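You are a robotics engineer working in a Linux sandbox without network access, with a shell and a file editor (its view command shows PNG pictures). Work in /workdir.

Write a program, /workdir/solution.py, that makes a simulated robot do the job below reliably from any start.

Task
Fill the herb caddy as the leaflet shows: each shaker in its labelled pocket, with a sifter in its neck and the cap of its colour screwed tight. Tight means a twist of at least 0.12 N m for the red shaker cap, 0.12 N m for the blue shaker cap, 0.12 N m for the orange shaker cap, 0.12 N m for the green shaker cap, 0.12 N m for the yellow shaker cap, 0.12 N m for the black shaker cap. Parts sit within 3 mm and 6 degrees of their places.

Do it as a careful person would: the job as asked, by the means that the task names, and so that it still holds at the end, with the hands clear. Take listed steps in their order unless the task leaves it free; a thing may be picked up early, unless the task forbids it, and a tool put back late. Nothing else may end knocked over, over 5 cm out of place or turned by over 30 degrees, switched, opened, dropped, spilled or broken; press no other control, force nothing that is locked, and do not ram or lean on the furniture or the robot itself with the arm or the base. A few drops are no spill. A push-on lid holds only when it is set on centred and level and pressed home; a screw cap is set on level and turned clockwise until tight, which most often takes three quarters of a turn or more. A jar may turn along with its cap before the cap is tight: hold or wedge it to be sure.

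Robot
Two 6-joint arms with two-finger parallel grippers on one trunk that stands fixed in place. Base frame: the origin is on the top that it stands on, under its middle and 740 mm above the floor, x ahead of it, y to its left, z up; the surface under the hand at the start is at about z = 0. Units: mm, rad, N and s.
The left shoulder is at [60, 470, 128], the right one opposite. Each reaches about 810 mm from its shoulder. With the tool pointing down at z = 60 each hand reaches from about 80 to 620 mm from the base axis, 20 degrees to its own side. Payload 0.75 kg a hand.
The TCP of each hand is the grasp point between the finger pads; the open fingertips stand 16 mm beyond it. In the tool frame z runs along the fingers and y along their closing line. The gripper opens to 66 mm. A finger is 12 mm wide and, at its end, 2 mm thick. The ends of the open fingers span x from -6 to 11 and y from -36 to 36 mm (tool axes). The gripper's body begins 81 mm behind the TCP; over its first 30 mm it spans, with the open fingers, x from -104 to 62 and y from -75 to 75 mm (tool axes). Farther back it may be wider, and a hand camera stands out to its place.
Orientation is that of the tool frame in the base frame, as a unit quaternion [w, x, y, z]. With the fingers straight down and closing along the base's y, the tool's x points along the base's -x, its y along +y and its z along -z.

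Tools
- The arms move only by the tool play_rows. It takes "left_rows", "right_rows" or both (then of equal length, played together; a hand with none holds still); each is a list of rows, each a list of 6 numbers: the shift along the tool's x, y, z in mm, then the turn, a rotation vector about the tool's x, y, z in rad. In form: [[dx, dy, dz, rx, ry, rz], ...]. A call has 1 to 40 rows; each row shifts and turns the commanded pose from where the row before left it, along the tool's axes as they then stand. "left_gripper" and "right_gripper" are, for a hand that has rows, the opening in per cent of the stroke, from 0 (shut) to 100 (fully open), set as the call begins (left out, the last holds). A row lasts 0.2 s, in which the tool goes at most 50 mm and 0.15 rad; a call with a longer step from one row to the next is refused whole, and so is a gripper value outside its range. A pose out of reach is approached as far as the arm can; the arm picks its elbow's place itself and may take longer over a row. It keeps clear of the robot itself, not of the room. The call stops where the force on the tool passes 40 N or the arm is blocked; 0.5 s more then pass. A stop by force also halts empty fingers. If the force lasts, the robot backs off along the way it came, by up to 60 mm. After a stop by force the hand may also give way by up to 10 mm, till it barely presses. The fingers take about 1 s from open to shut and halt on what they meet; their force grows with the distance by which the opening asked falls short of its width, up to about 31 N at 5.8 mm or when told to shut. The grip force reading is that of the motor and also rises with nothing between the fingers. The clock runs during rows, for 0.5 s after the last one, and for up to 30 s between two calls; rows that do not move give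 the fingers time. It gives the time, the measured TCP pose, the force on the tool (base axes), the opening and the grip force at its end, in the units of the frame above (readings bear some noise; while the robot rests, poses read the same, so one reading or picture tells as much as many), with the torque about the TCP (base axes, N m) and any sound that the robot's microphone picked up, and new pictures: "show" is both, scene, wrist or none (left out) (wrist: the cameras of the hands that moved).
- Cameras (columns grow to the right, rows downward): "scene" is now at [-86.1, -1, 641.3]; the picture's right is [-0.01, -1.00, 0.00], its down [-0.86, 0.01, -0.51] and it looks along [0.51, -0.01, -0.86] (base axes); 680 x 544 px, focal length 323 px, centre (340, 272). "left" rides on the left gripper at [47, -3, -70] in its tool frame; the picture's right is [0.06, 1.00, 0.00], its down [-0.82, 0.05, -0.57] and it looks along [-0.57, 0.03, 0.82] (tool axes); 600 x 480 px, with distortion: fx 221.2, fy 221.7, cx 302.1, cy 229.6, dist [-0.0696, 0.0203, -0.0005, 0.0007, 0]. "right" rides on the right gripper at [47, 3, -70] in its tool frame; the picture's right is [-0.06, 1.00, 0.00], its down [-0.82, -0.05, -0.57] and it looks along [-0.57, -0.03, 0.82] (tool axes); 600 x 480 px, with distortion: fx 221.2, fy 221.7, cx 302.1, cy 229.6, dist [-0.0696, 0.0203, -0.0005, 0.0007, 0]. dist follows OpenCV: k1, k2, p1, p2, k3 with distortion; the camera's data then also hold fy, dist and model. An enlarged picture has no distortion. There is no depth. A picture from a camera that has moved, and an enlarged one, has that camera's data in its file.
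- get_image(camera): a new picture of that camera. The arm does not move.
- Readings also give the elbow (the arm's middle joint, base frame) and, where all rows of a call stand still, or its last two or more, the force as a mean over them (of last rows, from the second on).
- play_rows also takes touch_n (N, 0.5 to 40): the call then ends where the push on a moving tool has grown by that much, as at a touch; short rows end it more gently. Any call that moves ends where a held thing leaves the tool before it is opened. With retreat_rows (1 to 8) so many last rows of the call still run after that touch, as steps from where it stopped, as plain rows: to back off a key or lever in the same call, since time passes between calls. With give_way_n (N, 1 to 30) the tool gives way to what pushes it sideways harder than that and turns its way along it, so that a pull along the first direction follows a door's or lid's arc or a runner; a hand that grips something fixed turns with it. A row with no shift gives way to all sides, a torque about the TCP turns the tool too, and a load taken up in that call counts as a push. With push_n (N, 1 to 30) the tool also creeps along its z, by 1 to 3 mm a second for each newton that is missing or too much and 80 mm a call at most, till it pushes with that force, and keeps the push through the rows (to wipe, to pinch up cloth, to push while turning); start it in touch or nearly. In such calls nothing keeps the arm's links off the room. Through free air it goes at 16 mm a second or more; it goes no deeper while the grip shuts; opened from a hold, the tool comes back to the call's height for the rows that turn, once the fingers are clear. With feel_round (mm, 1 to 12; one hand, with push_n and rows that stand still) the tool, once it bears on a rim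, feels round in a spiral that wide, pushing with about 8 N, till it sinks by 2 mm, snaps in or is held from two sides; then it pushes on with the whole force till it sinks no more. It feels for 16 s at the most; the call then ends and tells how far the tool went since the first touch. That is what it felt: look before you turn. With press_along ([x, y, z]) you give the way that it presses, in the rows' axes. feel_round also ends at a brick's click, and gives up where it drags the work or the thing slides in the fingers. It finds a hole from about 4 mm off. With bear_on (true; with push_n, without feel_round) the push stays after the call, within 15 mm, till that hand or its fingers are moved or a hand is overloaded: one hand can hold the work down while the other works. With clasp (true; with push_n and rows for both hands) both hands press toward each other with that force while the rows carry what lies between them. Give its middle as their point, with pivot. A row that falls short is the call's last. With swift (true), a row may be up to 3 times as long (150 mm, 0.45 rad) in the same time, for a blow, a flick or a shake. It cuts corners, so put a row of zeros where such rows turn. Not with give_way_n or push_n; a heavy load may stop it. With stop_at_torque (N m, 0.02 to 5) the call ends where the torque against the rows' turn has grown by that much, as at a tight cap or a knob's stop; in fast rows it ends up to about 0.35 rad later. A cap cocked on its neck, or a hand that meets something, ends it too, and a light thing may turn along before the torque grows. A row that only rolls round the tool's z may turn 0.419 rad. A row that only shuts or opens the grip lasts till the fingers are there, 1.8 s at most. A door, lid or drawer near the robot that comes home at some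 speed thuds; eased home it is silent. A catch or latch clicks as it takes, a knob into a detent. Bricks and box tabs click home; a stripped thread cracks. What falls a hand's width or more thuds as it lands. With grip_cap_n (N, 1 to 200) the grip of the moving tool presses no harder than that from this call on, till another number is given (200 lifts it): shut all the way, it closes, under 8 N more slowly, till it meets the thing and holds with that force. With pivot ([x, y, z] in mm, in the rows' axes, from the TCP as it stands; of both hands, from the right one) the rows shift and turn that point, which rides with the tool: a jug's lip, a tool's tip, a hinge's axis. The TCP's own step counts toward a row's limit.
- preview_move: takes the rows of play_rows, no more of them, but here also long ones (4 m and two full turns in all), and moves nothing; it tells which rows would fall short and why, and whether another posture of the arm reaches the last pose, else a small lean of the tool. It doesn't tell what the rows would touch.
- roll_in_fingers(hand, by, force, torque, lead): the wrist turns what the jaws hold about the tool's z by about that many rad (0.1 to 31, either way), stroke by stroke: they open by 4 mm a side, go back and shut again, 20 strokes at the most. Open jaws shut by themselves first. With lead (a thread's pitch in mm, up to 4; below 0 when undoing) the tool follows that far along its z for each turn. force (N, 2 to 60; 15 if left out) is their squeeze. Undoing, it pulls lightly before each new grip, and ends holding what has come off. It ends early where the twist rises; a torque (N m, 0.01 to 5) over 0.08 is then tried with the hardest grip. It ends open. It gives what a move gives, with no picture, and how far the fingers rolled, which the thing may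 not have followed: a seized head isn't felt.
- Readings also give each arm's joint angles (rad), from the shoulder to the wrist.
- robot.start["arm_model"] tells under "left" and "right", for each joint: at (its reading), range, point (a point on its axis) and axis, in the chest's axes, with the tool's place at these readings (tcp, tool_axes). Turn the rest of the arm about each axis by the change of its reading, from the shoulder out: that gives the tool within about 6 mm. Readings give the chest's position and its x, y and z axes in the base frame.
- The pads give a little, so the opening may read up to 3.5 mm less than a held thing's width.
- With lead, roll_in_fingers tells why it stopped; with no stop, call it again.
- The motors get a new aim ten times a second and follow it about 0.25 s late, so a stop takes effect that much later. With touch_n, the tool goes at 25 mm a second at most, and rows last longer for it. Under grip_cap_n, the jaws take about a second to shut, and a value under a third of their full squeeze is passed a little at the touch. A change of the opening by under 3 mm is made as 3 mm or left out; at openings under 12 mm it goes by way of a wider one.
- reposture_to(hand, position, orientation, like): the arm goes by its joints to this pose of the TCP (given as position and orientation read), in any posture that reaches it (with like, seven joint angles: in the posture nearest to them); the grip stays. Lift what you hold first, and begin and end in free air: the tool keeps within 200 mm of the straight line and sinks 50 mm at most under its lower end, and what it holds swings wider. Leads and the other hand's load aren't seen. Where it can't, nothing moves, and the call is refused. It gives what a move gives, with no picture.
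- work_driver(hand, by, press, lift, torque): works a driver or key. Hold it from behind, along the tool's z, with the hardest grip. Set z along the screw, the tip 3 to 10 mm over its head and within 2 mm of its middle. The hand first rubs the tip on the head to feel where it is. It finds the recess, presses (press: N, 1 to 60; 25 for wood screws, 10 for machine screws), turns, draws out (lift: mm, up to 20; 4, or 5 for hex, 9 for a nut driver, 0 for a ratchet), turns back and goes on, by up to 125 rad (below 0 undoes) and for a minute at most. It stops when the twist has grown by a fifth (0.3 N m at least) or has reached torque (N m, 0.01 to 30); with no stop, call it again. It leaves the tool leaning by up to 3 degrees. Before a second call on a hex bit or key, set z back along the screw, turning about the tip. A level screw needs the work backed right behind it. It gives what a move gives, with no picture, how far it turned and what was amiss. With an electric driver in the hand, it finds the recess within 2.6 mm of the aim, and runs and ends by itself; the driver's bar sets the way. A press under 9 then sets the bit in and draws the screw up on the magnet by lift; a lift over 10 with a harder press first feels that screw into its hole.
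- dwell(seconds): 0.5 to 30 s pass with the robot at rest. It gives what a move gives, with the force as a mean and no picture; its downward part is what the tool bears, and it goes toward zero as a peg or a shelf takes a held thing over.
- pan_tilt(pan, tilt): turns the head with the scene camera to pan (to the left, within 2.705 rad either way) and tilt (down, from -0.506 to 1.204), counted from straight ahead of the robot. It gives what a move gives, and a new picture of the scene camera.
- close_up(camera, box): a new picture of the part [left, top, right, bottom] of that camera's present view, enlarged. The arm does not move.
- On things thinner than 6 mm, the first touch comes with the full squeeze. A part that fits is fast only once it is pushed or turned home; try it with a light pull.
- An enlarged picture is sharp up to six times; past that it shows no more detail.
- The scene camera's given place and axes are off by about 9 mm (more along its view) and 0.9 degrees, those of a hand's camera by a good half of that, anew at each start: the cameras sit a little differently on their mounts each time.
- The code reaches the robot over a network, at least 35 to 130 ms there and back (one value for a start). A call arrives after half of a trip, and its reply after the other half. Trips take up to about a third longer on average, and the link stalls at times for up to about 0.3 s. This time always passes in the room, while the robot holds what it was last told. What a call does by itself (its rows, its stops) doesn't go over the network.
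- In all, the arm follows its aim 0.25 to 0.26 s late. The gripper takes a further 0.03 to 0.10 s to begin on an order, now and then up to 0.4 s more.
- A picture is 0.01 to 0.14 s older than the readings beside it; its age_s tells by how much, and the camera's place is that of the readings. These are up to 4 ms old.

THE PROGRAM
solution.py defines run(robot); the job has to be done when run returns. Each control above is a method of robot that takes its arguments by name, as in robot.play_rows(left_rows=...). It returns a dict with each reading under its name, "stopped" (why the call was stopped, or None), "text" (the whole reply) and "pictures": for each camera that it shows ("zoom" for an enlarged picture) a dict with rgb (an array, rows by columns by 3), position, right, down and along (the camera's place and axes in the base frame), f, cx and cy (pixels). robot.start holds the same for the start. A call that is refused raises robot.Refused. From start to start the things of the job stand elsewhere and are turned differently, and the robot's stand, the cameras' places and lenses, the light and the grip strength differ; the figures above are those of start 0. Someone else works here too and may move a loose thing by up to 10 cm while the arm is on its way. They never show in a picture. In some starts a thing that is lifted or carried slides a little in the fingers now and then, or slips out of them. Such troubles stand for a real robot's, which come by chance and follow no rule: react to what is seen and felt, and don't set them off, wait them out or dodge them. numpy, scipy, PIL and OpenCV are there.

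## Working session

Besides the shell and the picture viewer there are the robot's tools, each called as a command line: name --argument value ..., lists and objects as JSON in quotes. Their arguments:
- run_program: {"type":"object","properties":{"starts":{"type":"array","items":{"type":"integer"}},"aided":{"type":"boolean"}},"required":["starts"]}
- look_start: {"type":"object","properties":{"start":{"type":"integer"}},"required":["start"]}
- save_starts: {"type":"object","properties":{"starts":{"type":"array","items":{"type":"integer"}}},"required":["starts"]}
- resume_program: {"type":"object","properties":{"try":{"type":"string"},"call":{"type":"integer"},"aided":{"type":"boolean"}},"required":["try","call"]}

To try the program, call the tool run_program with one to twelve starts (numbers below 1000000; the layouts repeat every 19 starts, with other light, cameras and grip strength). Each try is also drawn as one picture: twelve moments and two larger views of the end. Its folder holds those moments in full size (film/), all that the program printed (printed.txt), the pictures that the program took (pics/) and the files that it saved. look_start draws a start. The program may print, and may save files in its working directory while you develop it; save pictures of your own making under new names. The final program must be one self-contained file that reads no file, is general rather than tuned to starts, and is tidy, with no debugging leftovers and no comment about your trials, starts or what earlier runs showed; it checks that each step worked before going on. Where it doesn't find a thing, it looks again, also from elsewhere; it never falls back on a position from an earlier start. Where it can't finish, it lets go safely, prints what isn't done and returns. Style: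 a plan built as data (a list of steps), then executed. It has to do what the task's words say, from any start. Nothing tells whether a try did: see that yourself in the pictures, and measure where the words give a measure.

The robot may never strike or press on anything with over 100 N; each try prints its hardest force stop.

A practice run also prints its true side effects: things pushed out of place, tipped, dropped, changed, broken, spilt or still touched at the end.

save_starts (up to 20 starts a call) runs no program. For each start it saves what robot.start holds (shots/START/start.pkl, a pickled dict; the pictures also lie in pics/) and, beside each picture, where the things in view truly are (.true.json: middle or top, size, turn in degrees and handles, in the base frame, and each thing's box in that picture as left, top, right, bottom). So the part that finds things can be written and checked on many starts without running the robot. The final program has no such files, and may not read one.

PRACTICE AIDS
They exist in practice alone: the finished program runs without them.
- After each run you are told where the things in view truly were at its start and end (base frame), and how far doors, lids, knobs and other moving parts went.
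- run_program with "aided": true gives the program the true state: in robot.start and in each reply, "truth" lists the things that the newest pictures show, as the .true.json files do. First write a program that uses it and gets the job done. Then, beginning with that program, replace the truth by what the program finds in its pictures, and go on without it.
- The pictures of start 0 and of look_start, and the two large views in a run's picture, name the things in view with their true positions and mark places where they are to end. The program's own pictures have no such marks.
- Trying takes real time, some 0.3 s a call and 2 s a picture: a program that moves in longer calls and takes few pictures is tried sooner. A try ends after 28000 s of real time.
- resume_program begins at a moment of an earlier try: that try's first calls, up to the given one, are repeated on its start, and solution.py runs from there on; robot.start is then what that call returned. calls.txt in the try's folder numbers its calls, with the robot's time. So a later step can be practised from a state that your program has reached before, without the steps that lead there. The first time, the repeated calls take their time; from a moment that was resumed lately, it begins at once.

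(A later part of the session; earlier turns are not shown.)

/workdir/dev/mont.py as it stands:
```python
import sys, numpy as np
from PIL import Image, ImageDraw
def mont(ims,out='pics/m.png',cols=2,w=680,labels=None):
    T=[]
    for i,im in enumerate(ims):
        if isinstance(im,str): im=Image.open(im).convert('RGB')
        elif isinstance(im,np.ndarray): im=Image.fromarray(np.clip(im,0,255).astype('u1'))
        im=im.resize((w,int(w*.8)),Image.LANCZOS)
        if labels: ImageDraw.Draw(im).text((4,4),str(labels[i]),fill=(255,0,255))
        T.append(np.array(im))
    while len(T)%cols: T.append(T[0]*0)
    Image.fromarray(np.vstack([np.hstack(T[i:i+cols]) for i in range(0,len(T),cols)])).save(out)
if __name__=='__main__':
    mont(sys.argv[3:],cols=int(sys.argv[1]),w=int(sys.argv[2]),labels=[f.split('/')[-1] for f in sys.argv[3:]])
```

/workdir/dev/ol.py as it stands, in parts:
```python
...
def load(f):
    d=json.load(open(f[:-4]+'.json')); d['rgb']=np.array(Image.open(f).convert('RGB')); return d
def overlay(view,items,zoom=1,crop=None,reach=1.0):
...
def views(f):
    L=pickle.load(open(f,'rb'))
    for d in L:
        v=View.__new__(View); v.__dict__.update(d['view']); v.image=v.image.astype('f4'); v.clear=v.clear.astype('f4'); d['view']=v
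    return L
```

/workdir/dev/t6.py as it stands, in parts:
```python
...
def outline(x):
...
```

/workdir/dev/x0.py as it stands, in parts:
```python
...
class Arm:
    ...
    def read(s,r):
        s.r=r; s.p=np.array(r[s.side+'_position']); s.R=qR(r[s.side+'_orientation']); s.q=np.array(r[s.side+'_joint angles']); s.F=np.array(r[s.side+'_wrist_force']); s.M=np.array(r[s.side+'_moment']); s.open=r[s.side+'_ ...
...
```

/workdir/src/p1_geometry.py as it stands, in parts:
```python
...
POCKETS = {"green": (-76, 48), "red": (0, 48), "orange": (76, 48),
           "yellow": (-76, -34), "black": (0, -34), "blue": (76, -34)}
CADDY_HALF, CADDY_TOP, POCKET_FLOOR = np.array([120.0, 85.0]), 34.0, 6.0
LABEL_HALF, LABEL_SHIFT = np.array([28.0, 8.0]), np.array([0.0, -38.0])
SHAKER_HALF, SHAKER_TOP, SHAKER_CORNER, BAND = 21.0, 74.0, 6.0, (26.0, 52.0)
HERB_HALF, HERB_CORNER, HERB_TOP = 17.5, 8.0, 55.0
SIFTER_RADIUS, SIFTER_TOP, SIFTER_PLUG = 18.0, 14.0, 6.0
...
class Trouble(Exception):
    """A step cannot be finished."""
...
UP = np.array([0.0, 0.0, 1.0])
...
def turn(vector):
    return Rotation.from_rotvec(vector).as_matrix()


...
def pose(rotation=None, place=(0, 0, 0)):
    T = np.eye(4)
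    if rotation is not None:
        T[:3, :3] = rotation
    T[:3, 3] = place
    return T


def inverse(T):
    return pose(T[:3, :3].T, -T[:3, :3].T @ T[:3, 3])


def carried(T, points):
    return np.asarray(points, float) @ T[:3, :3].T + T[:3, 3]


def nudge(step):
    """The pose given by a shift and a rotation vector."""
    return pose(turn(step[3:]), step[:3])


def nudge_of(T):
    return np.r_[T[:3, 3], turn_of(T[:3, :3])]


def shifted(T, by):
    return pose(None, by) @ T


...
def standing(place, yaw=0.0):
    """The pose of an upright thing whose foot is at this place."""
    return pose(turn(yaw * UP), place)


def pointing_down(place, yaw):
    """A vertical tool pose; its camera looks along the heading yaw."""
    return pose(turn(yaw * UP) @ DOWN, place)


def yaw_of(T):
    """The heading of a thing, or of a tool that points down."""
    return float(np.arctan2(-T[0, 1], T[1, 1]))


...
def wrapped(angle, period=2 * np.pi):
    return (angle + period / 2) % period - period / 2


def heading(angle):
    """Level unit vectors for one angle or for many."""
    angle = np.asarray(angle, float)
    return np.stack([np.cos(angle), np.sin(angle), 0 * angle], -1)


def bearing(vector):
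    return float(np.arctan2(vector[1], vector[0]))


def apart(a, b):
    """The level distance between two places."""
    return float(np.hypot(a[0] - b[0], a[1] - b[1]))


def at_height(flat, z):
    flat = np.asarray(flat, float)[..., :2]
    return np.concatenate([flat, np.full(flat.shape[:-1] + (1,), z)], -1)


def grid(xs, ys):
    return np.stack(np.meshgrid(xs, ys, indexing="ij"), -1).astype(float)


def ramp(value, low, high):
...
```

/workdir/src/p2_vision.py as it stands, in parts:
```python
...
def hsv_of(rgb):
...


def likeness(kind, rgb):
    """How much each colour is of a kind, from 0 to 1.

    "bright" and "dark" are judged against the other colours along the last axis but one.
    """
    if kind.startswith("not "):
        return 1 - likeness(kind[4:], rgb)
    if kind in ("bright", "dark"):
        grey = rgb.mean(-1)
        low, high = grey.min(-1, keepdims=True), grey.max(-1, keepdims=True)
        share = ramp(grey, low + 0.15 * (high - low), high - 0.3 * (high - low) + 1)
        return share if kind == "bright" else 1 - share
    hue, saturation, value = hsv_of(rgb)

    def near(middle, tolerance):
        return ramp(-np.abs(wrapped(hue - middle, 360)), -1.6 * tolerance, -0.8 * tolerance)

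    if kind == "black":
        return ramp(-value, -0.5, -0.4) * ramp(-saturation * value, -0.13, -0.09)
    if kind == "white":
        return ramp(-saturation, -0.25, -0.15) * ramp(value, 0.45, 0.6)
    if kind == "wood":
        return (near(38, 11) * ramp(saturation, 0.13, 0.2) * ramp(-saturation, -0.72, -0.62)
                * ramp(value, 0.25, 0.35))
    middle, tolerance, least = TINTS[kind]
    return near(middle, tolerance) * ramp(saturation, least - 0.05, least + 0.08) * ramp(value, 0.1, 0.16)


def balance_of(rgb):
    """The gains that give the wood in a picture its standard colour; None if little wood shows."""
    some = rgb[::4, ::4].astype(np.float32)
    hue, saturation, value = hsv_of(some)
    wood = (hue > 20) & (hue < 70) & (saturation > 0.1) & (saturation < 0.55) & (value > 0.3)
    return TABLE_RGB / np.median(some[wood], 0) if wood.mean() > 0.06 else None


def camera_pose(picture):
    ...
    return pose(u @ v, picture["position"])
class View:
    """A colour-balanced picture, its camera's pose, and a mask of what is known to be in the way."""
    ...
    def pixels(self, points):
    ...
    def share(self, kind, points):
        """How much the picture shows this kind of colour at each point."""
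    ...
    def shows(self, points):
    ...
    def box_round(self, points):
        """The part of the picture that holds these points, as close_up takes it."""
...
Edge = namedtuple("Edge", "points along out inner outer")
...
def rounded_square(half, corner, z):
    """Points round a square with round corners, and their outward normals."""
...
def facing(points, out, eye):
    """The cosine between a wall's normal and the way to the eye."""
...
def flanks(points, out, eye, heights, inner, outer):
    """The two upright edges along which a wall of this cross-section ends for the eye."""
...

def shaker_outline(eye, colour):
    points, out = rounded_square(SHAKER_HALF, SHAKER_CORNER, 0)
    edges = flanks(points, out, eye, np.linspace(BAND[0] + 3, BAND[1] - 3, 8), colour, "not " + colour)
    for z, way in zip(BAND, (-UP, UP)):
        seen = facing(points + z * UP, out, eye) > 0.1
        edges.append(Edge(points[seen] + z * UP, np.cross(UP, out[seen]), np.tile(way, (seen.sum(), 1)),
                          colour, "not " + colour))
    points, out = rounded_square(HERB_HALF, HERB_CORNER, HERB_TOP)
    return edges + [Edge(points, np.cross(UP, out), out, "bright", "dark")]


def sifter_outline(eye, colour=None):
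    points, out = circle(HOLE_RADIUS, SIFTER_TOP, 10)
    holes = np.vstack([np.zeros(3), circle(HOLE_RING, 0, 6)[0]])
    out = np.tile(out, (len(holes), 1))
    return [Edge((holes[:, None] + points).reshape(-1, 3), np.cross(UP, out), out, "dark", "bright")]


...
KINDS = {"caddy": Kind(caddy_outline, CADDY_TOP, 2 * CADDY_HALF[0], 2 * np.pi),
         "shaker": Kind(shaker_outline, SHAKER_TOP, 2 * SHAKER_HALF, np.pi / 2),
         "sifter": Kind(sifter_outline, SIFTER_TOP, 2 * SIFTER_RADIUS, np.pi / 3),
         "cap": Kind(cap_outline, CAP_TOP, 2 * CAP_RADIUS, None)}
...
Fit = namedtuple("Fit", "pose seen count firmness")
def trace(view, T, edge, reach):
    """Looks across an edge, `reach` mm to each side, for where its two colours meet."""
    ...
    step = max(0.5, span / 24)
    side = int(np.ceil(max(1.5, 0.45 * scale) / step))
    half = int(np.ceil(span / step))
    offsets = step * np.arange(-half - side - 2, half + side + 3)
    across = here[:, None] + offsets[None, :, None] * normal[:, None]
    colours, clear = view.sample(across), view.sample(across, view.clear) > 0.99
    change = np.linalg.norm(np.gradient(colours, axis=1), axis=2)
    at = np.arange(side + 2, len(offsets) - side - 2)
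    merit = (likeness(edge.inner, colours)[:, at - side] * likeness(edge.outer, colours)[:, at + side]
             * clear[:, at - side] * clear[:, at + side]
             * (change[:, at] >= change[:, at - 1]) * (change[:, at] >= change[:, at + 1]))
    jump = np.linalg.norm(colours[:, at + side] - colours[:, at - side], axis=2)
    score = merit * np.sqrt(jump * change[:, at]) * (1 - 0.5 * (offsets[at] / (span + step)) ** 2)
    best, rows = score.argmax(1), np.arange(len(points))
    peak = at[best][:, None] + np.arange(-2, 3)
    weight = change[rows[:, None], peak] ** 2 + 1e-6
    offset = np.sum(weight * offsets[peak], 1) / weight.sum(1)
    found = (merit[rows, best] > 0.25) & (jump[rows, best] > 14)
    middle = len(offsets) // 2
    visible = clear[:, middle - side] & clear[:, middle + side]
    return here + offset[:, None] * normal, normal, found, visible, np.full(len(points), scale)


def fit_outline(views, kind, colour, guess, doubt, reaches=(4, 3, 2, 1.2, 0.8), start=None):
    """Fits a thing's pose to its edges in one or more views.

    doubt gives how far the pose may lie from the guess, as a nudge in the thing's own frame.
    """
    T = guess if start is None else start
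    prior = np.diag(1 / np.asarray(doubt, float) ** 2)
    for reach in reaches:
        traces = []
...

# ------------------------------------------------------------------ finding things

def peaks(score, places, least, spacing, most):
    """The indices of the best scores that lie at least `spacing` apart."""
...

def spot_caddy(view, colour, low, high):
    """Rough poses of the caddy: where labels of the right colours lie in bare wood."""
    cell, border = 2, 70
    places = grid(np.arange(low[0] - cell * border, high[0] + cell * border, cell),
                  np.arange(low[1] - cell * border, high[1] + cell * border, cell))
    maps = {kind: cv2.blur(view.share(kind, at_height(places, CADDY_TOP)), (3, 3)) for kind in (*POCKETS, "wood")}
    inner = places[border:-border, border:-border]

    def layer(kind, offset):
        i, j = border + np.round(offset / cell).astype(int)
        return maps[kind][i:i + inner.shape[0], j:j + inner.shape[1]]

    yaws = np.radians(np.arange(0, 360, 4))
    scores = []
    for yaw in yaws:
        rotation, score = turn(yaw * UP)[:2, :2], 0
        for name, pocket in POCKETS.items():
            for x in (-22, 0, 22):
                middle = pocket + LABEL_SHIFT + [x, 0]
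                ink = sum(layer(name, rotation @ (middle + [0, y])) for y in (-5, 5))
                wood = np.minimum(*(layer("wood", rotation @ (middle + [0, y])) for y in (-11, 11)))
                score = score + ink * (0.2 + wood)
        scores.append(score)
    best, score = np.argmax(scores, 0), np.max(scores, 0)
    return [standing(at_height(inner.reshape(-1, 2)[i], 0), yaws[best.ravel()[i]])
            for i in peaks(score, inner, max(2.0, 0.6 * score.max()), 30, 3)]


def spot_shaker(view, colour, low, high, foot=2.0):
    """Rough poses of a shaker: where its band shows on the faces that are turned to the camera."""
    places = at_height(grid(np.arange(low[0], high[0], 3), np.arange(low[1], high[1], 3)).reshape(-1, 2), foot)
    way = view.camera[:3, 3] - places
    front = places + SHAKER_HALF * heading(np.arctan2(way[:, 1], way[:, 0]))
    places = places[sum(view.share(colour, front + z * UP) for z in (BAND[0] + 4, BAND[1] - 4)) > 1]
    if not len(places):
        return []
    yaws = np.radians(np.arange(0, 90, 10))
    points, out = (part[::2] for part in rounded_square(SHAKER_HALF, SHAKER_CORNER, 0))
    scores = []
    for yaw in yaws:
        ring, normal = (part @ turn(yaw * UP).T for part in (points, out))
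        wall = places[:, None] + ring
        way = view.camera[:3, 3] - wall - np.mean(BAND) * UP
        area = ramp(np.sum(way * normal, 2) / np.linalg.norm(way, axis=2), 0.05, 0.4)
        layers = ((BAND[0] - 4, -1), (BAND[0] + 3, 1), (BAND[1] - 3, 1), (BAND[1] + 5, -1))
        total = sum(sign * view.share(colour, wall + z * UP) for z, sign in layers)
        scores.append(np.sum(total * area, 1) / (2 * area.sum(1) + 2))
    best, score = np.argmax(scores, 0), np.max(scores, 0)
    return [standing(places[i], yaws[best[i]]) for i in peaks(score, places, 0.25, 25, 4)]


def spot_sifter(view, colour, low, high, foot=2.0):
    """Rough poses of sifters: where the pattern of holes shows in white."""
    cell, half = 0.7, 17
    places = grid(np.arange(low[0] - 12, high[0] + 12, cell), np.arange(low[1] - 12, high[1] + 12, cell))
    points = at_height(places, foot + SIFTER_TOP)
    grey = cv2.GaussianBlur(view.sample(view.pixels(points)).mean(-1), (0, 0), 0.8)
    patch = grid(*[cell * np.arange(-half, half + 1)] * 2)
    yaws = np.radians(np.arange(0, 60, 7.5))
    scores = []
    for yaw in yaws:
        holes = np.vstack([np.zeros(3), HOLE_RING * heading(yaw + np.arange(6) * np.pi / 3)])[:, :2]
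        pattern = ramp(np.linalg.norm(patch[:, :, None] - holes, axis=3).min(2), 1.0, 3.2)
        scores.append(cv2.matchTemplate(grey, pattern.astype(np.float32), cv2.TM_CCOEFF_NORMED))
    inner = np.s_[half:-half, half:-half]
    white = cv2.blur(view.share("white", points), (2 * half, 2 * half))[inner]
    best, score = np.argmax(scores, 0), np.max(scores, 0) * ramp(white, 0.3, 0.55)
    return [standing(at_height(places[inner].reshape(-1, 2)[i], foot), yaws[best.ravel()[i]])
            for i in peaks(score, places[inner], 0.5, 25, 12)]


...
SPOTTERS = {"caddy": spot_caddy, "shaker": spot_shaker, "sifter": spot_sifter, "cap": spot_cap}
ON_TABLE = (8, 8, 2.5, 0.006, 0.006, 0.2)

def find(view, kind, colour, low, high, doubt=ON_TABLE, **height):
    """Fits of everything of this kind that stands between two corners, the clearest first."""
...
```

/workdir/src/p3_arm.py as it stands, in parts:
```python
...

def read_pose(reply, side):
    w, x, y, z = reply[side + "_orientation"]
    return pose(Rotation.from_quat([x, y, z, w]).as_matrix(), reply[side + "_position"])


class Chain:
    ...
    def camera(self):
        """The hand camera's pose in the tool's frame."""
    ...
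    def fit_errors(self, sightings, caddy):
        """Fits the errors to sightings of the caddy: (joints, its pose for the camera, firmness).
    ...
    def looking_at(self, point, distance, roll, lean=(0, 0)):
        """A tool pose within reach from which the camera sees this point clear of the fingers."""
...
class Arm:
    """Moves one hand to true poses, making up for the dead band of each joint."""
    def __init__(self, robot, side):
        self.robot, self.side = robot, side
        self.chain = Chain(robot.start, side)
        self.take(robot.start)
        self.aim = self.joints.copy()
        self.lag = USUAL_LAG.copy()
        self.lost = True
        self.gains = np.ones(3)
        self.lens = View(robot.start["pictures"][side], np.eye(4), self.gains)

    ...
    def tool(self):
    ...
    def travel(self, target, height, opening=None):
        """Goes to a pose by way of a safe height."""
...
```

View /workdir/pics/m.png

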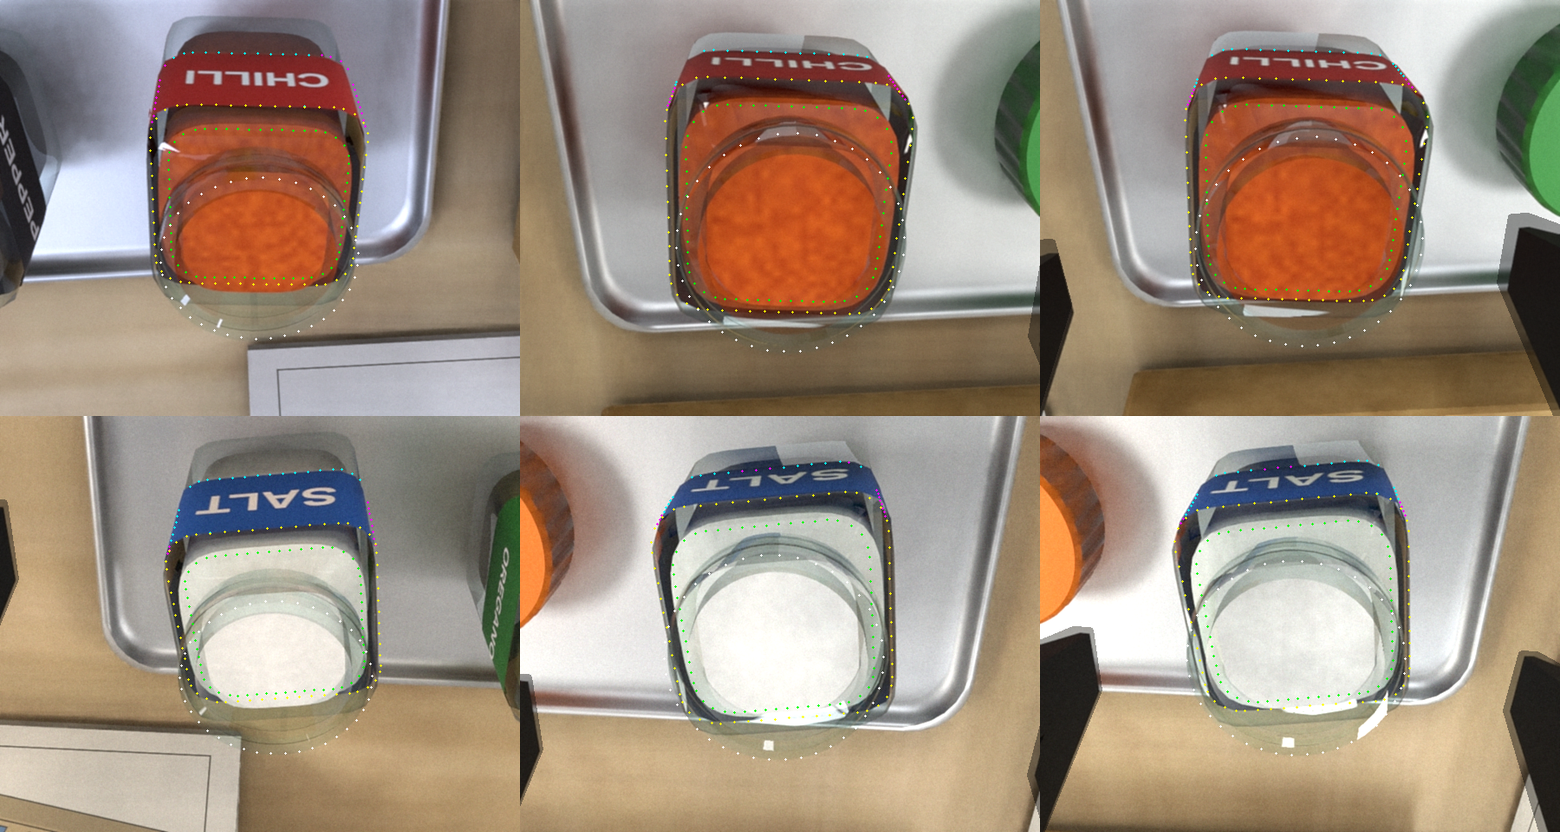

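```bash
cd /workdir && python3 - <<'E'
p='/workdir/src/p1_geometry.py'; s=open(p).read()
s=s.replace("21.0, 74.0, 6.0, (26.0, 52.0)","21.15, 74.0, 7.2, (26.4, 52.4)").replace("17.5, 8.0, 55.0","18.6, 7.5, 56.0")
open(p,'w').write(s)
p='/workdir/src/p2_vision.py'; s=open(p).read()
a=s.index('def shaker_outline'); b=s.index('def sifter_outline')
s=s[:a]+'''def shaker_outline(eye, colour):
    """The band's edges where it faces the eye, its rim where its dark inside shows, and the herbs' top."""
    sides = ("dark", "bright") if colour == "black" else (colour, "not " + colour)
    points, out = rounded_square(SHAKER_HALF, SHAKER_CORNER, 0)
    along = np.cross(UP, out)
    edges = flanks(points, out, eye, np.linspace(BAND[0] + 3, BAND[1] - 3, 8), *sides)
    for z, way in zip(BAND, (-UP, UP)):
        seen = facing(points + z * UP, out, eye) > 0.1
        edges.append(Edge(points[seen] + z * UP, along[seen], np.tile(way, (seen.sum(), 1)), *sides))
    seen = np.abs(facing(points + BAND[1] * UP, out, eye) + 0.14) < 0.14
    edges.append(Edge(points[seen] + BAND[1] * UP, along[seen], out[seen], "dark", "bright"))
    points, out = rounded_square(HERB_HALF, HERB_CORNER, HERB_TOP)
    seen = facing(points, out, eye) > -0.25
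    return edges + [Edge(points[seen], along[seen], out[seen], "bright", "dark")]


'''+s[b:]
a=s.index('def likeness'); b=s.index('    hue, saturation, value = hsv_of(rgb)')
s=s[:a]+'''def likeness(kind, rgb):
    """How much each colour is of a kind, from 0 to 1."""
    if kind.startswith("not "):
        return 1 - likeness(kind[4:], rgb)
'''+s[b:]
s=s.replace('''def balance_of''','''def meeting(inner, outer, within, beyond):
    """How well the colours on the two sides of an edge are of the kinds expected there."""
    if inner in ("dark", "bright"):
        rise = np.log((beyond.mean(-1) + 8) / (within.mean(-1) + 8))
        return ramp(rise if inner == "dark" else -rise, 0.05, 0.3)
    return likeness(inner, within) * likeness(outer, beyond)


def balance_of''')
s=s.replace('''    merit = (likeness(edge.inner, colours)[:, at - side] * likeness(edge.outer, colours)[:, at + side]
''','''    merit = (meeting(edge.inner, edge.outer, colours[:, at - side], colours[:, at + side])
''')
s=s.replace("score = merit * np.sqrt(jump * change[:, at]) *","score = merit * np.minimum(jump, 50) *")
s=s.replace("(jump[rows, best] > 14)","(jump[rows, best] > 10)")
open(p,'w').write(s)
E
cat > dev/t7.py <<'E'
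exec(open('/workdir/dev/ol.py').read())
L=views('runs/011_start1/log.pkl'); rng=np.random.default_rng(0); ims=[]
for c in POCKETS:
    D=[d for d in L if d['tag']=='jarzoom' and d['colour']==c]
    ref=fit_outline([d['view'] for d in D],'shaker',c,shifted(D[0]['pose'],[-2.5,.8,0]),(8,8,.01,.001,.001,.2),(3,2,1.5,1,.8)).pose
    # herb offsets
    for d in D[:2]:
        v=d['view']; e=shaker_outline(carried(inverse(ref),v.camera[:3,3]),c)[-1]; tg,n,f,vis,sc=trace(v,ref,e,1.2); m=np.sum((tg-v.pixels(carried(ref,e.points)))*n,1)/sc
        fa=facing(e.points,e.out,carried(inverse(ref),v.camera[:3,3]))
        print('   herb near %.2f side %.2f'%(np.median(m[f&(fa>.15)]),np.median(m[f&(fa<0)])),end='')
    print()
    for tag in ('jar','jarzoom','scene'):
        out=[]
        for d in L:
            if d['tag']==tag and (d.get('colour')==c or (tag=='scene' and d['view'].shows(ref[None,:3,3])[0])):
                F=[fit_outline([d['view']],'shaker',c,ref@nudge(rng.uniform(-1,1,6)*[4,4,0,0,0,.08]),(8,8,.7,.003,.003,.2),(6,4,3,2,1.2,.8)) for _ in range(6)]
                E=np.array([nudge_of(inverse(ref)@f.pose) for f in F])
                out.append('[%.1f %.1f | %.1f° s%.2f]'%(np.median(np.hypot(*E[:,:2].T)),np.max(np.hypot(*E[:,:2].T)),np.degrees(abs(E[:,5]).max()),np.min([f.seen for f in F])))
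        print(c,tag,*out)
    if c in('black','orange'):
        for d in D: ims.append(overlay(d['view'],[('shaker',c,ref)]))
mont(ims,cols=3,w=480)
E
python3 dev/t7.py
```

```text
   herb near 0.51 side 0.02   herb near 0.25 side 0.07
green jar [0.3 0.3 | 0.5° s0.93] [0.1 0.1 | 0.3° s0.74] [0.3 0.3 | 0.1° s0.71]
green jarzoom [0.0 0.1 | 0.1° s0.84] [0.1 0.2 | 0.2° s0.84] [0.2 0.2 | 0.5° s0.86]
green scene [0.9 0.9 | 0.2° s0.80]
   herb near 0.23 side -0.05   herb near 0.12 side 0.03
red jar [0.5 0.5 | 0.4° s0.81] [0.2 0.2 | 0.1° s0.60] [0.2 0.2 | 0.2° s0.61]
red jarzoom [0.7 0.7 | 0.6° s0.79] [0.2 0.2 | 0.8° s0.79] [0.2 0.2 | 0.6° s0.79]
red scene [1.6 1.6 | 0.9° s0.81]
   herb near 0.35 side 0.29   herb near 0.12 side -0.01
orange jar [0.4 0.4 | 1.1° s0.69] [0.2 0.2 | 0.3° s0.56] [0.2 0.3 | 0.1° s0.63]
orange jarzoom [0.2 0.3 | 0.5° s0.77] [0.2 0.2 | 0.5° s0.78] [0.2 0.2 | 0.1° s0.78]
orange scene [3.0 3.0 | 0.7° s0.68]
   herb near 0.59 side -0.08   herb near 0.57 side 0.04
yellow jar [0.5 0.6 | 0.2° s0.85] [0.3 0.3 | 0.5° s0.79] [0.1 0.1 | 0.5° s0.72]
yellow jarzoom [0.6 0.6 | 0.4° s0.85] [0.3 0.4 | 0.4° s0.88] [0.1 0.1 | 0.2° s0.89]
yellow scene [1.1 1.1 | 0.6° s0.82]
   herb near 0.29 side 0.19   herb near 0.10 side 0.05
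black jar [0.5 0.9 | 1.7° s0.65] [0.3 3.1 | 0.5° s0.54] [0.2 0.2 | 0.6° s0.78]
black jarzoom [0.2 0.6 | 1.3° s0.69] [0.3 2.1 | 0.9° s0.47] [0.2 0.2 | 0.8° s0.86]
black scene [2.1 2.1 | 0.9° s0.81]
   herb near 0.44 side 0.03   herb near 0.69 side -0.14
blue jar [0.5 0.6 | 0.7° s0.84] [0.7 0.7 | 0.3° s0.61] [0.3 0.3 | 0.2° s0.62]
blue jarzoom [0.4 0.4 | 0.0° s0.88] [0.6 0.7 | 0.9° s0.79] [0.5 0.5 | 0.7° s0.84]
blue scene [0.5 0.5 | 0.9° s0.77]
```

View /workdir/pics/m.png

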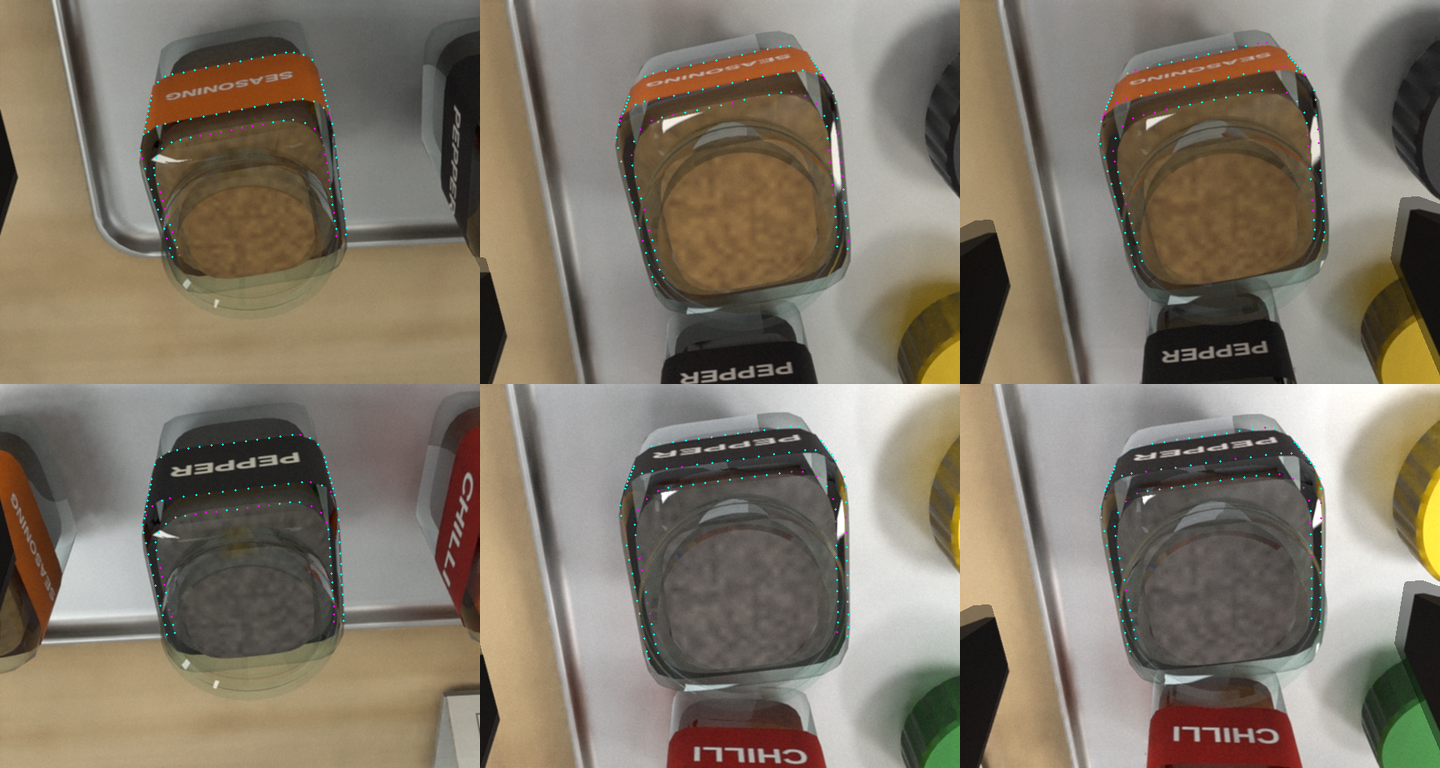

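```bash
cd /workdir && python3 - <<'E'
p='/workdir/src/p1_geometry.py'; s=open(p).read()
s=s.replace("18.6, 7.5, 56.0","18.6, 7.5, 55.4")
open(p,'w').write(s)
p='/workdir/src/p2_vision.py'; s=open(p).read()
a=s.index("    scores = []\n    for yaw in yaws:\n        ring, normal"); b=s.index("def spot_sifter")
s=s[:a]+'''    herbs = 0.5 if colour == "black" else -1
    layers = ((BAND[0] - 4, herbs), (BAND[0] + 3, 1), (BAND[1] - 3, 1), (BAND[1] + 5, herbs))
    scores = []
    for yaw in yaws:
        ring, normal = (part @ turn(yaw * UP).T for part in (points, out))
        wall = places[:, None] + ring
        way = view.camera[:3, 3] - wall - np.mean(BAND) * UP
        slant = np.sum(way * normal, 2) / np.linalg.norm(way, axis=2)
        front, behind = ramp(slant, 0.05, 0.4), slant < 0.1
        band = sum(weight * view.share(colour, wall + z * UP) for z, weight in layers)
        beyond = view.share(colour, wall + 4 * normal + BAND[1] * UP)
        scores.append(np.sum(band * front, 1) / (front.sum(1) + 1) / (2 + max(2 * herbs, 0))
                      - np.sum(beyond * behind, 1) / (behind.sum(1) + 1))
    best, score = np.argmax(scores, 0), np.max(scores, 0)
    return [standing(places[i], yaws[best[i]]) for i in peaks(score, places, 0.25, 8, 6)]


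'''+s[b:]
open(p,'w').write(s)
E
cat > dev/t8.py <<'E'
exec(open('/workdir/dev/ol.py').read())
L=views('runs/011_start1/log.pkl'); V=[d['view'] for d in L if d['tag']=='scene']
for f in ('007','008'):
    p=load(f'runs/002_start2/pics/{f}_zoom.png'); V.append(View(p,camera_pose(p),balance_of(p['rgb'])))
for v in V:
    print('view'); t=time.time()
    for kind,cols in (('sifter',[None]),('shaker',POCKETS),('cap',POCKETS)):
        for c in cols:
            fits=find(v,kind,c,(40,-520),(560,480),doubt=(8,8,6,.01,.01,.2))
            print('  ',kind,c,*['(%.0f %.0f %.0f s%.2f)'%(*x.pose[:3,3],x.seen) for x in fits])
    print(time.time()-t)
E
python3 dev/t8.py
```

```text
view
   sifter None (261 253 -1 s1.00) (261 325 -2 s0.91) (260 397 -0 s0.89)
   shaker green (407 325 -0 s0.94) (408 332 -1 s0.37) (402 337 6 s0.24) (398 95 -2 s0.21) (411 319 -0 s0.17)
   shaker red (339 400 1 s0.19) (334 396 7 s0.18) (321 379 2 s0.13) (345 393 -0 s0.11) (327 411 3 s0.07)
   shaker orange (315 243 3 s0.19) (341 266 4 s0.14) (349 256 1 s0.07)
   shaker yellow (406 397 1 s0.91) (317 92 -5 s0.33) (315 87 -2 s0.33) (316 105 -2 s0.27) (316 105 -2 s0.27) (314 118 -0 s0.23)
   shaker black (144 460 2 s0.05) (130 455 2 s0.00) (133 467 2 s0.00) (136 476 2 s0.00) (142 467 2 s0.00) (124 470 2 s0.00)
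   shaker blue (404 251 5 s0.82) (407 261 -1 s0.31) (409 243 0 s0.25) (399 272 5 s0.19) (339 331 2 s0.17) (342 329 1 s0.16)
   cap green
   cap red (336 400 -4 s0.97)
   cap orange (334 252 -0 s0.97)
   cap yellow
   cap black (397 356 3 s0.18) (382 291 1 s0.13) (139 479 2 s0.11) (82 452 2 s0.00)
   cap blue (335 326 -2 s0.99) (411 258 9 s0.24)
1.6269760131835938
view
   sifter None (253 -172 -1 s1.00) (174 -272 -2 s1.00) (267 -287 -1 s0.89)
   shaker green (317 -168 -12 s0.26) (334 -185 -0 s0.16) (342 -172 -2 s0.09)
   shaker red (396 -171 4 s0.85) (394 -178 5 s0.32) (399 -160 2 s0.25) (395 -194 -3 s0.22) (398 -167 2 s0.20)
   shaker orange (396 -316 3 s0.75) (390 -320 13 s0.31) (398 -309 -1 s0.28) (397 -324 -4 s0.22) (442 -179 -3 s0.21) (428 -180 -4 s0.14)
   shaker yellow (335 -250 1 s0.17) (309 -238 -1 s0.15) (332 -253 3 s0.14)
   shaker black (410 -247 5 s0.31) (121 -460 2 s0.00) (118 -469 2 s0.00) (127 -481 2 s0.00) (130 -466 2 s0.00) (136 -478 2 s0.00)
   shaker blue (526 -148 2 s0.00) (526 -160 2 s0.00)
   cap green (327 -173 -2 s0.97)
   cap red (407 -178 11 s0.06)
   cap orange (430 -185 1 s0.28)
   cap yellow (327 -245 -2 s0.92)
   cap black (326 -317 -1 s0.73) (429 -262 1 s0.24) (136 -485 1 s0.16) (108 -480 2 s0.00)
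   cap blue
1.3507142066955566
view
   sifter None (246 256 2 s1.00) (242 328 2 s1.00) (251 184 1 s1.00)
   shaker green (391 265 3 s0.82) (392 270 1 s0.35) (396 250 2 s0.12) (388 286 1 s0.11)
   shaker red (321 338 3 s0.15) (320 341 1 s0.10) (306 318 2 s0.10) (328 331 1 s0.08) (315 346 2 s0.08)
   shaker orange (332 207 3 s0.09) (309 182 -0 s0.09) (340 192 3 s0.02)
   shaker yellow (387 337 2 s0.87) (385 342 -1 s0.18) (390 332 1 s0.13)
   shaker black (377 259 3 s0.30) (380 259 -10 s0.25) (377 250 2 s0.19) (377 236 1 s0.17) (363 244 6 s0.12) (380 241 5 s0.08)
   shaker blue (396 193 3 s0.81) (399 191 -1 s0.40) (400 201 -5 s0.26) (400 182 -0 s0.24) (390 216 3 s0.14) (311 255 -11 s0.14)
   cap green (394 271 11 s0.20)
   cap red (316 334 -1 s0.95)
   cap orange (326 189 -1 s0.85)
   cap yellow
   cap black (374 258 8 s0.16)
   cap blue (322 262 -2 s0.90) (407 199 8 s0.07)
1.3988323211669922
view
   sifter None (251 -226 -1 s1.00) (175 -391 -2 s0.99)
   shaker green (334 -237 -3 s0.15) (308 -212 5 s0.09) (333 -228 3 s0.07)
   shaker red (395 -226 1 s0.82) (398 -222 -2 s0.32) (396 -234 -2 s0.26) (388 -244 6 s0.13)
   shaker orange (393 -368 2 s0.80) (396 -363 11 s0.35) (386 -371 14 s0.31) (387 -369 5 s0.17) (433 -233 3 s0.14) (434 -234 2 s0.13)
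   shaker yellow (330 -301 3 s0.11) (328 -306 2 s0.10) (306 -288 1 s0.08) (308 -285 1 s0.07) (341 -289 2 s0.03)
   shaker black (395 -298 1 s0.83) (393 -304 5 s0.36) (409 -302 2 s0.28) (410 -305 4 s0.20) (394 -317 2 s0.20) (422 -318 2 s0.11)
   shaker blue
   cap green (325 -227 -3 s0.95)
   cap red (402 -232 11 s0.03)
   cap orange (424 -240 3 s0.19)
   cap yellow (324 -299 -2 s0.89)
   cap black (320 -367 3 s0.67) (132 -426 -0 s0.26) (379 -357 6 s0.17) (425 -316 2 s0.17)
   cap blue
1.3027126789093018
```

```bash
cd /workdir && python3 - <<'E'
p='/workdir/src/p2_vision.py'; s=open(p).read()
s=s.replace('''        beyond = view.share(colour, wall + 4 * normal + BAND[1] * UP)
''','''        beyond = 1 - view.share("not " + colour, wall + 4 * normal + BAND[1] * UP)
''').replace("peaks(score, places, 0.25, 8, 6)","peaks(score, places, 0.2, 6, 8)")
a=s.index('ON_TABLE =')
s=s[:a]+'''LEAST_SEEN = {"caddy": 0.45, "shaker": 0.48, "sifter": 0.6, "cap": 0.45}


def find(view, kind, colour, low, high, doubt, foot=2.0, guess=None):
    """Fits of the things of this kind that stand between two corners, the clearest first.

    A guess is tried as well, and gives the height and the tilt that the fits are drawn to.
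    """
    reaches = (1.5, 1.2, 1, 0.8) if kind == "sifter" else (5, 4, 3, 2, 1.2, 0.8)
    roughs = SPOTTERS[kind](view, colour, low, high, foot)
    if guess is not None:
        roughs = [guess] + [like(guess, rough, KINDS[kind].symmetry) for rough in roughs]
    fits = [fit_outline(view, kind, colour, rough, doubt, reaches) for rough in roughs]
    return sorted((fit for fit in fits if fit.seen >= LEAST_SEEN[kind] and fit.count >= 20),
                  key=lambda fit: -fit.seen * np.sqrt(fit.count))


def like(guess, rough, symmetry):
    """The guess, moved to a rough place and turned to the nearest match of its heading."""
    twist = wrapped(yaw_of(rough) - yaw_of(guess), symmetry) if symmetry else 0.0
    return pose(guess[:3, :3] @ turn(twist * UP), at_height(rough[:3, 3], guess[2, 3]))


def find_near(view, kind, colour, guess, within, doubt):
    """The clearest fit of a thing that is thought to be within some mm of a pose, or None."""
    place = guess[:3, 3]
    fits = find(view, kind, colour, place[:2] - within, place[:2] + within, doubt, place[2], guess)
    return fits[0] if fits else None
'''
s=s.replace("def spot_caddy(view, colour, low, high):","def spot_caddy(view, colour, low, high, foot):").replace("view.share(kind, at_height(places, CADDY_TOP))","view.share(kind, at_height(places, foot + CADDY_TOP))").replace("standing(at_height(inner.reshape(-1, 2)[i], 0)","standing(at_height(inner.reshape(-1, 2)[i], foot)").replace(", foot=2.0):\n    \"\"\"Rough",", foot):\n    \"\"\"Rough")
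a=s.index('def fit_outline'); b=s.index('# ------------------------------------------------------------------ finding things')
s=s[:a]+'''def fit_outline(view, kind, colour, guess, doubt, reaches):
    """Fits a thing's pose to its edges, looking for them ever nearer to where they are expected.

    doubt gives how far the pose may lie from the guess, as a nudge in the thing's own frame.
    """
    T, prior = guess, np.diag(1 / np.asarray(doubt, float) ** 2)
    for reach in reaches:
        edges = KINDS[kind].outline(carried(inverse(T), view.camera[:3, 3]), colour)
        traces = [(edge.points,) + trace(view, T, edge, reach) for edge in edges if len(edge.points)]
        points, target, normal, found, visible, scale = (np.concatenate(part) for part in zip(*traces))
        if found.sum() < 8:
            return Fit(guess, 0.0, 0, np.zeros((6, 6)))

        def misses(at):
            return np.sum((target - view.pixels(carried(at, points))) * normal, 1)

        for _ in range(3):
            miss = misses(T)
            steps = np.diag([0.02] * 3 + [0.0004] * 3)
            slope = np.stack([(miss - misses(T @ nudge(step))) / step.sum() for step in steps], 1)
            noise = np.maximum(0.4, 0.12 * scale)
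            spread = max(1.0, 1.2 * np.median(np.abs(miss / noise)[found]))
            weight = found / (1 + (miss / noise / spread / 2.5) ** 2) ** 2 / (noise * spread) ** 2
            weight *= min(1.0, 40 / found.sum())
            firmness = slope.T @ (slope * weight[:, None])
            pull = prior @ nudge_of(inverse(guess) @ T)
            T = T @ nudge(np.linalg.solve(firmness + prior, slope.T @ (weight * miss) - pull))
    good = found & (np.abs(misses(T)) < np.maximum(0.9, 0.45 * scale))
    return Fit(T, good.sum() / max(visible.sum(), good.sum(), 1), int(good.sum()), firmness)


'''+s[b:]
open(p,'w').write(s)
E
cat > src/p4_bench.py <<'E'
# ------------------------------------------------------------------ what stands where

Thing = namedtuple("Thing", "kind colour pose")
Post = namedtuple("Post", "place radius top")

ZONES = [((60, -250), (560, 250)), ((60, 90), (560, 530)), ((60, -530), (560, -90))]
PARKING, SAFE_HEIGHT, WORK_RADIUS = np.array([300.0, 400.0, 220.0]), 112.0, 556.0
# The views that calibrate an arm: distance, roll, lean outward and sideways.
CALIBRATION_VIEWS = [(190, 0, (0, 0)), (230, -0.9, (0, 0.25)), (200, -1.8, (0, 0)), (240, -2.6, (0.2, -0.2)),
                     (180, -0.3, (-0.2, -0.25)), (240, 0.8, (0.35, 0)), (190, 1.6, (0, 0.15)), (230, 2.6, (0, 0))]
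# How far a pose may be from what is expected: a shift and a turn.
UNCALIBRATED = (30, 30, 15, 0.1, 0.1, 0.2)
FROM_AFAR = (8, 8, 2.5, 0.006, 0.006, 0.2)
STANDING = (8, 8, 1.5, 0.004, 0.004, 0.2)


class Bench:
    """The arms, and what is known of the things on the table."""

    def __init__(self, robot):
        self.robot = robot
        self.arms = [Arm(robot, side) for side in ("right", "left")]
        self.levelling = None
        self.overview = None
        self.caddy = None
        self.loose = []
        self.seated = {}

    # -- looking from the head

    def park(self, arm):
        place = PARKING * [1, np.sign(arm.chain.shoulder[1]), 1]
        if apart(arm.tool[:3, 3], place) > 40:
            arm.travel(pointing_down(place, bearing(place - arm.chain.shoulder)), 170)

    def use(self, arm):
        """Gets the other arm out of this one's way."""
        for other in self.arms:
            if other is not arm:
                self.park(other)
        return arm

    def scene(self, zone=None):
        """A picture of the scene camera, or a close-up of a zone of the table."""
        if zone is None:
            picture = self.robot.get_image(camera="scene")["pictures"]["scene"]
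        else:
            box = self.overview.box_round(at_height(grid(*zip(*zone)), 20))
            picture = self.robot.close_up(camera="scene", box=box)["pictures"]["zoom"]
        gains = balance_of(picture["rgb"])
        levelling = np.eye(4) if self.levelling is None else self.levelling
        return View(picture, levelling @ camera_pose(picture), np.ones(3) if gains is None else gains)

    def survey(self):
        """Finds the caddy and all loose things anew, with both arms out of the way."""
        for arm in self.arms:
            self.park(arm)
        self.overview = self.scene()
        views = [self.scene(ZONES[0])]
        self.sight_caddy(views[0])
        views += [self.scene(zone) for zone in ZONES[1:]]
        wanted = [("sifter", None)] + [(kind, colour) for kind in ("shaker", "cap") for colour in POCKETS
                                       if (kind, colour) not in self.seated]
        self.loose = []
        for kind, colour in wanted:
            fits = [fit for view, zone in zip(views, ZONES) for fit in find(view, kind, colour, *zone, FROM_AFAR)]
            for fit in sorted(fits, key=lambda fit: -fit.seen * np.sqrt(fit.count)):
                self.note(Thing(kind, colour, fit.pose))

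    def note(self, thing):
        """Adds a thing to the loose ones, unless it is known already or is one in the caddy."""
        place = thing.pose[:3, 3]
        known = any(apart(place, other.pose[:3, 3]) < 25 or thing.colour and thing[:2] == other[:2]
                    for other in self.loose)
        if not known and self.caddy_gap(place) > 0:
            self.loose.append(thing)

    def sight_caddy(self, view):
        """Finds the caddy; the first time, its level top sets the scene camera straight."""
        first = self.levelling is None
        fits = find(view, "caddy", None, *ZONES[0], (30, 30, 12, 0.02, 0.02, 0.2) if first else STANDING, 0.0)
        if not fits:
            raise Trouble("the caddy is not to be seen")
        seen = fits[0].pose
        if first:
            eye = view.camera[:3, 3]
            rotation = turn(yaw_of(seen) * UP) @ seen[:3, :3].T
            levelling = pose(rotation, eye - rotation @ eye)
            self.levelling = shifted(levelling, -(levelling @ seen)[2, 3] * UP)
            seen = self.levelling @ seen
            for each in (view, self.overview):
                each.camera = self.levelling @ each.camera
        self.caddy = standing(at_height(seen[:3, 3], 0), yaw_of(seen))

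    # -- looking from the hand

    def calibrate(self, arm):
        """Learns the errors of an arm's readings from the caddy's labels, seen from several sides."""
        sightings, chain = [], self.use(arm).chain
        for view in CALIBRATION_VIEWS:
            arm.travel(chain.looking_at(self.caddy[:3, 3] + CADDY_TOP * UP, *view), SAFE_HEIGHT)
            view = arm.look()
            fit = find_near(view, "caddy", None, self.caddy, 50, UNCALIBRATED)
            if fit is not None:
                sightings.append((arm.joints, inverse(view.camera) @ fit.pose, fit.firmness))
            if fit is None or chain.fit_errors(sightings, self.caddy) > 6:
                chain.errors = np.zeros_like(chain.errors)
                raise Trouble(f"the {arm.side} hand does not see the caddy where it was")

    def look(self, arm, points=None, but=None):
        """A picture of a hand's camera, in which all that is known to stand in the way is masked."""
        view = arm.look(points)
        things = self.things_in_caddy() + [thing for thing in self.loose if thing.kind == "shaker"]
        if arm.held:
            things.append(arm.held._replace(pose=arm.tool @ arm.held.pose))
        return view, things

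    # -- room

    def things_in_caddy(self):
        return [Thing(kind, colour, self.caddy @ seat) for (kind, colour), seat in self.seated.items()]

    def pocket(self, colour):
        return self.caddy @ standing((*POCKETS[colour], POCKET_FLOOR))

    def caddy_gap(self, points, caddy=None):
        """How far points are from the caddy, seen from above; below zero within it."""
        beyond = np.abs(carried(inverse(self.caddy if caddy is None else caddy), points)[..., :2]) - CADDY_HALF
        return np.linalg.norm(np.maximum(beyond, 0), axis=-1) + np.minimum(beyond.max(-1), 0)

    def posts(self):
        """Upright cylinders round all that stands on the table, the robot's mast and feet included."""
        posts = [Post((0, 0), 35, 700), Post((0, 0), 62, 20)]
        for arm in self.arms:
            posts += [Post(arm.chain.shoulder, 80, 180), Post(arm.chain.shoulder, 112, 22)]
        for kind, _, T in self.loose + self.things_in_caddy():
            posts.append(Post(T[:3, 3], KINDS[kind].width / 2 + 3 * (kind == "shaker"), T[2, 3] + KINDS[kind].top))
        return posts

    def clearance(self, points, but=None):
        """The least gap between these points and all things except the ones at one place."""
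        gaps = [np.maximum(self.caddy_gap(points), points[:, 2] - CADDY_TOP)]
        for post in self.posts():
            if but is None or apart(post.place, but) > 15:
                gaps.append(np.maximum(np.hypot(*(points[:, :2] - post.place[:2]).T) - post.radius,
                                       points[:, 2] - post.top))
        return float(np.min(gaps))

    def bare(self, points):
        """Whether the last survey showed bare table at each of these points."""
        return self.overview.share("wood", at_height(points, 0)) > 0.4
E
python3 - <<'E'
p='/workdir/src/p3_arm.py'; s=open(p).read()
s=s.replace('''def read_pose(''','''def hand(opening):
    """Points on the outside of the fingers and of the gripper's body, in the tool's frame."""
    profile = ((-3, 9, 2.5, 16), (-7, 9, 7, 8), (-12, 9, 12, 0), (-25, 9, 23, -18), (-30, 9, 45, -24))
    half = [(x, opening / 2 + y, z) for back, front, y, z in profile for x in (back, front)]
    half += [(62, 15, -60), (25, 75, -81), (-25, 75, -81), (-70, 30, -81), (-104, 25, -81), (-104, 0, -81)]
    return np.vstack([np.array(half) * [1, side, 1] for side in (-1, 1)])


def read_pose(''')
s=s.replace('''        self.gains = np.ones(3)
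''','''        self.held = None
        self.gains = np.ones(3)
''')
open(p,'w').write(s)
E
grep -n "def look" -A22 src/p3_arm.py | head -5; python3 dev/t8.py 2>&1 | grep -v "cap [a-z]*$" | grep -v "shaker [a-z]*$"
```

```text
105:    def looking_at(self, point, distance, roll, lean=(0, 0)):
106-        """A tool pose within reach from which the camera sees this point clear of the fingers."""
107-        azimuth = bearing(np.asarray(point) - self.shoulder)
108-        for outward in np.arange(lean[0], 0.9, 0.01):
109-            rotation = turn(azimuth * UP) @ turn([lean[1], -outward, 0]) @ turn(roll * UP) @ DOWN
view
   sifter None (261 253 -1 s1.00) (261 325 -2 s0.91) (260 397 -0 s0.89)
   shaker green (407 325 -0 s0.94) (407 325 -0 s0.94)
   shaker yellow (406 397 1 s0.91) (406 397 0 s0.91)
   shaker blue (404 251 5 s0.82) (404 251 5 s0.82)
   cap red (336 400 -4 s0.97)
   cap orange (334 252 -0 s0.97)
   cap blue (335 326 -2 s0.99)
1.966956377029419
view
   sifter None (253 -172 -1 s1.00) (174 -272 -2 s1.00) (267 -287 -1 s0.89)
   shaker red (395 -171 4 s0.87) (396 -171 4 s0.85)
   shaker orange (396 -316 3 s0.75)
   shaker black (397 -244 1 s0.89)
   cap green (327 -173 -2 s0.97)
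   cap yellow (327 -245 -2 s0.92)
   cap black (326 -317 -1 s0.73)
1.6463096141815186
view
   sifter None (246 256 2 s1.00) (242 328 2 s1.00) (251 184 1 s1.00)
   shaker green (391 265 3 s0.82) (391 265 3 s0.82)
   shaker yellow (387 337 2 s0.87) (387 337 2 s0.85)
   shaker blue (396 193 3 s0.81)
   cap red (316 334 -1 s0.95)
   cap orange (326 189 -1 s0.85)
   cap blue (322 262 -2 s0.90)
1.7054436206817627
view
   sifter None (251 -226 -1 s1.00) (175 -391 -2 s0.99)
   shaker red (395 -226 1 s0.82)
   shaker orange (393 -369 2 s0.81) (393 -368 2 s0.80)
   shaker black (395 -298 1 s0.83)
   cap green (325 -227 -3 s0.95)
   cap yellow (324 -299 -2 s0.89)
   cap black (320 -367 3 s0.67)
1.6791865825653076
```

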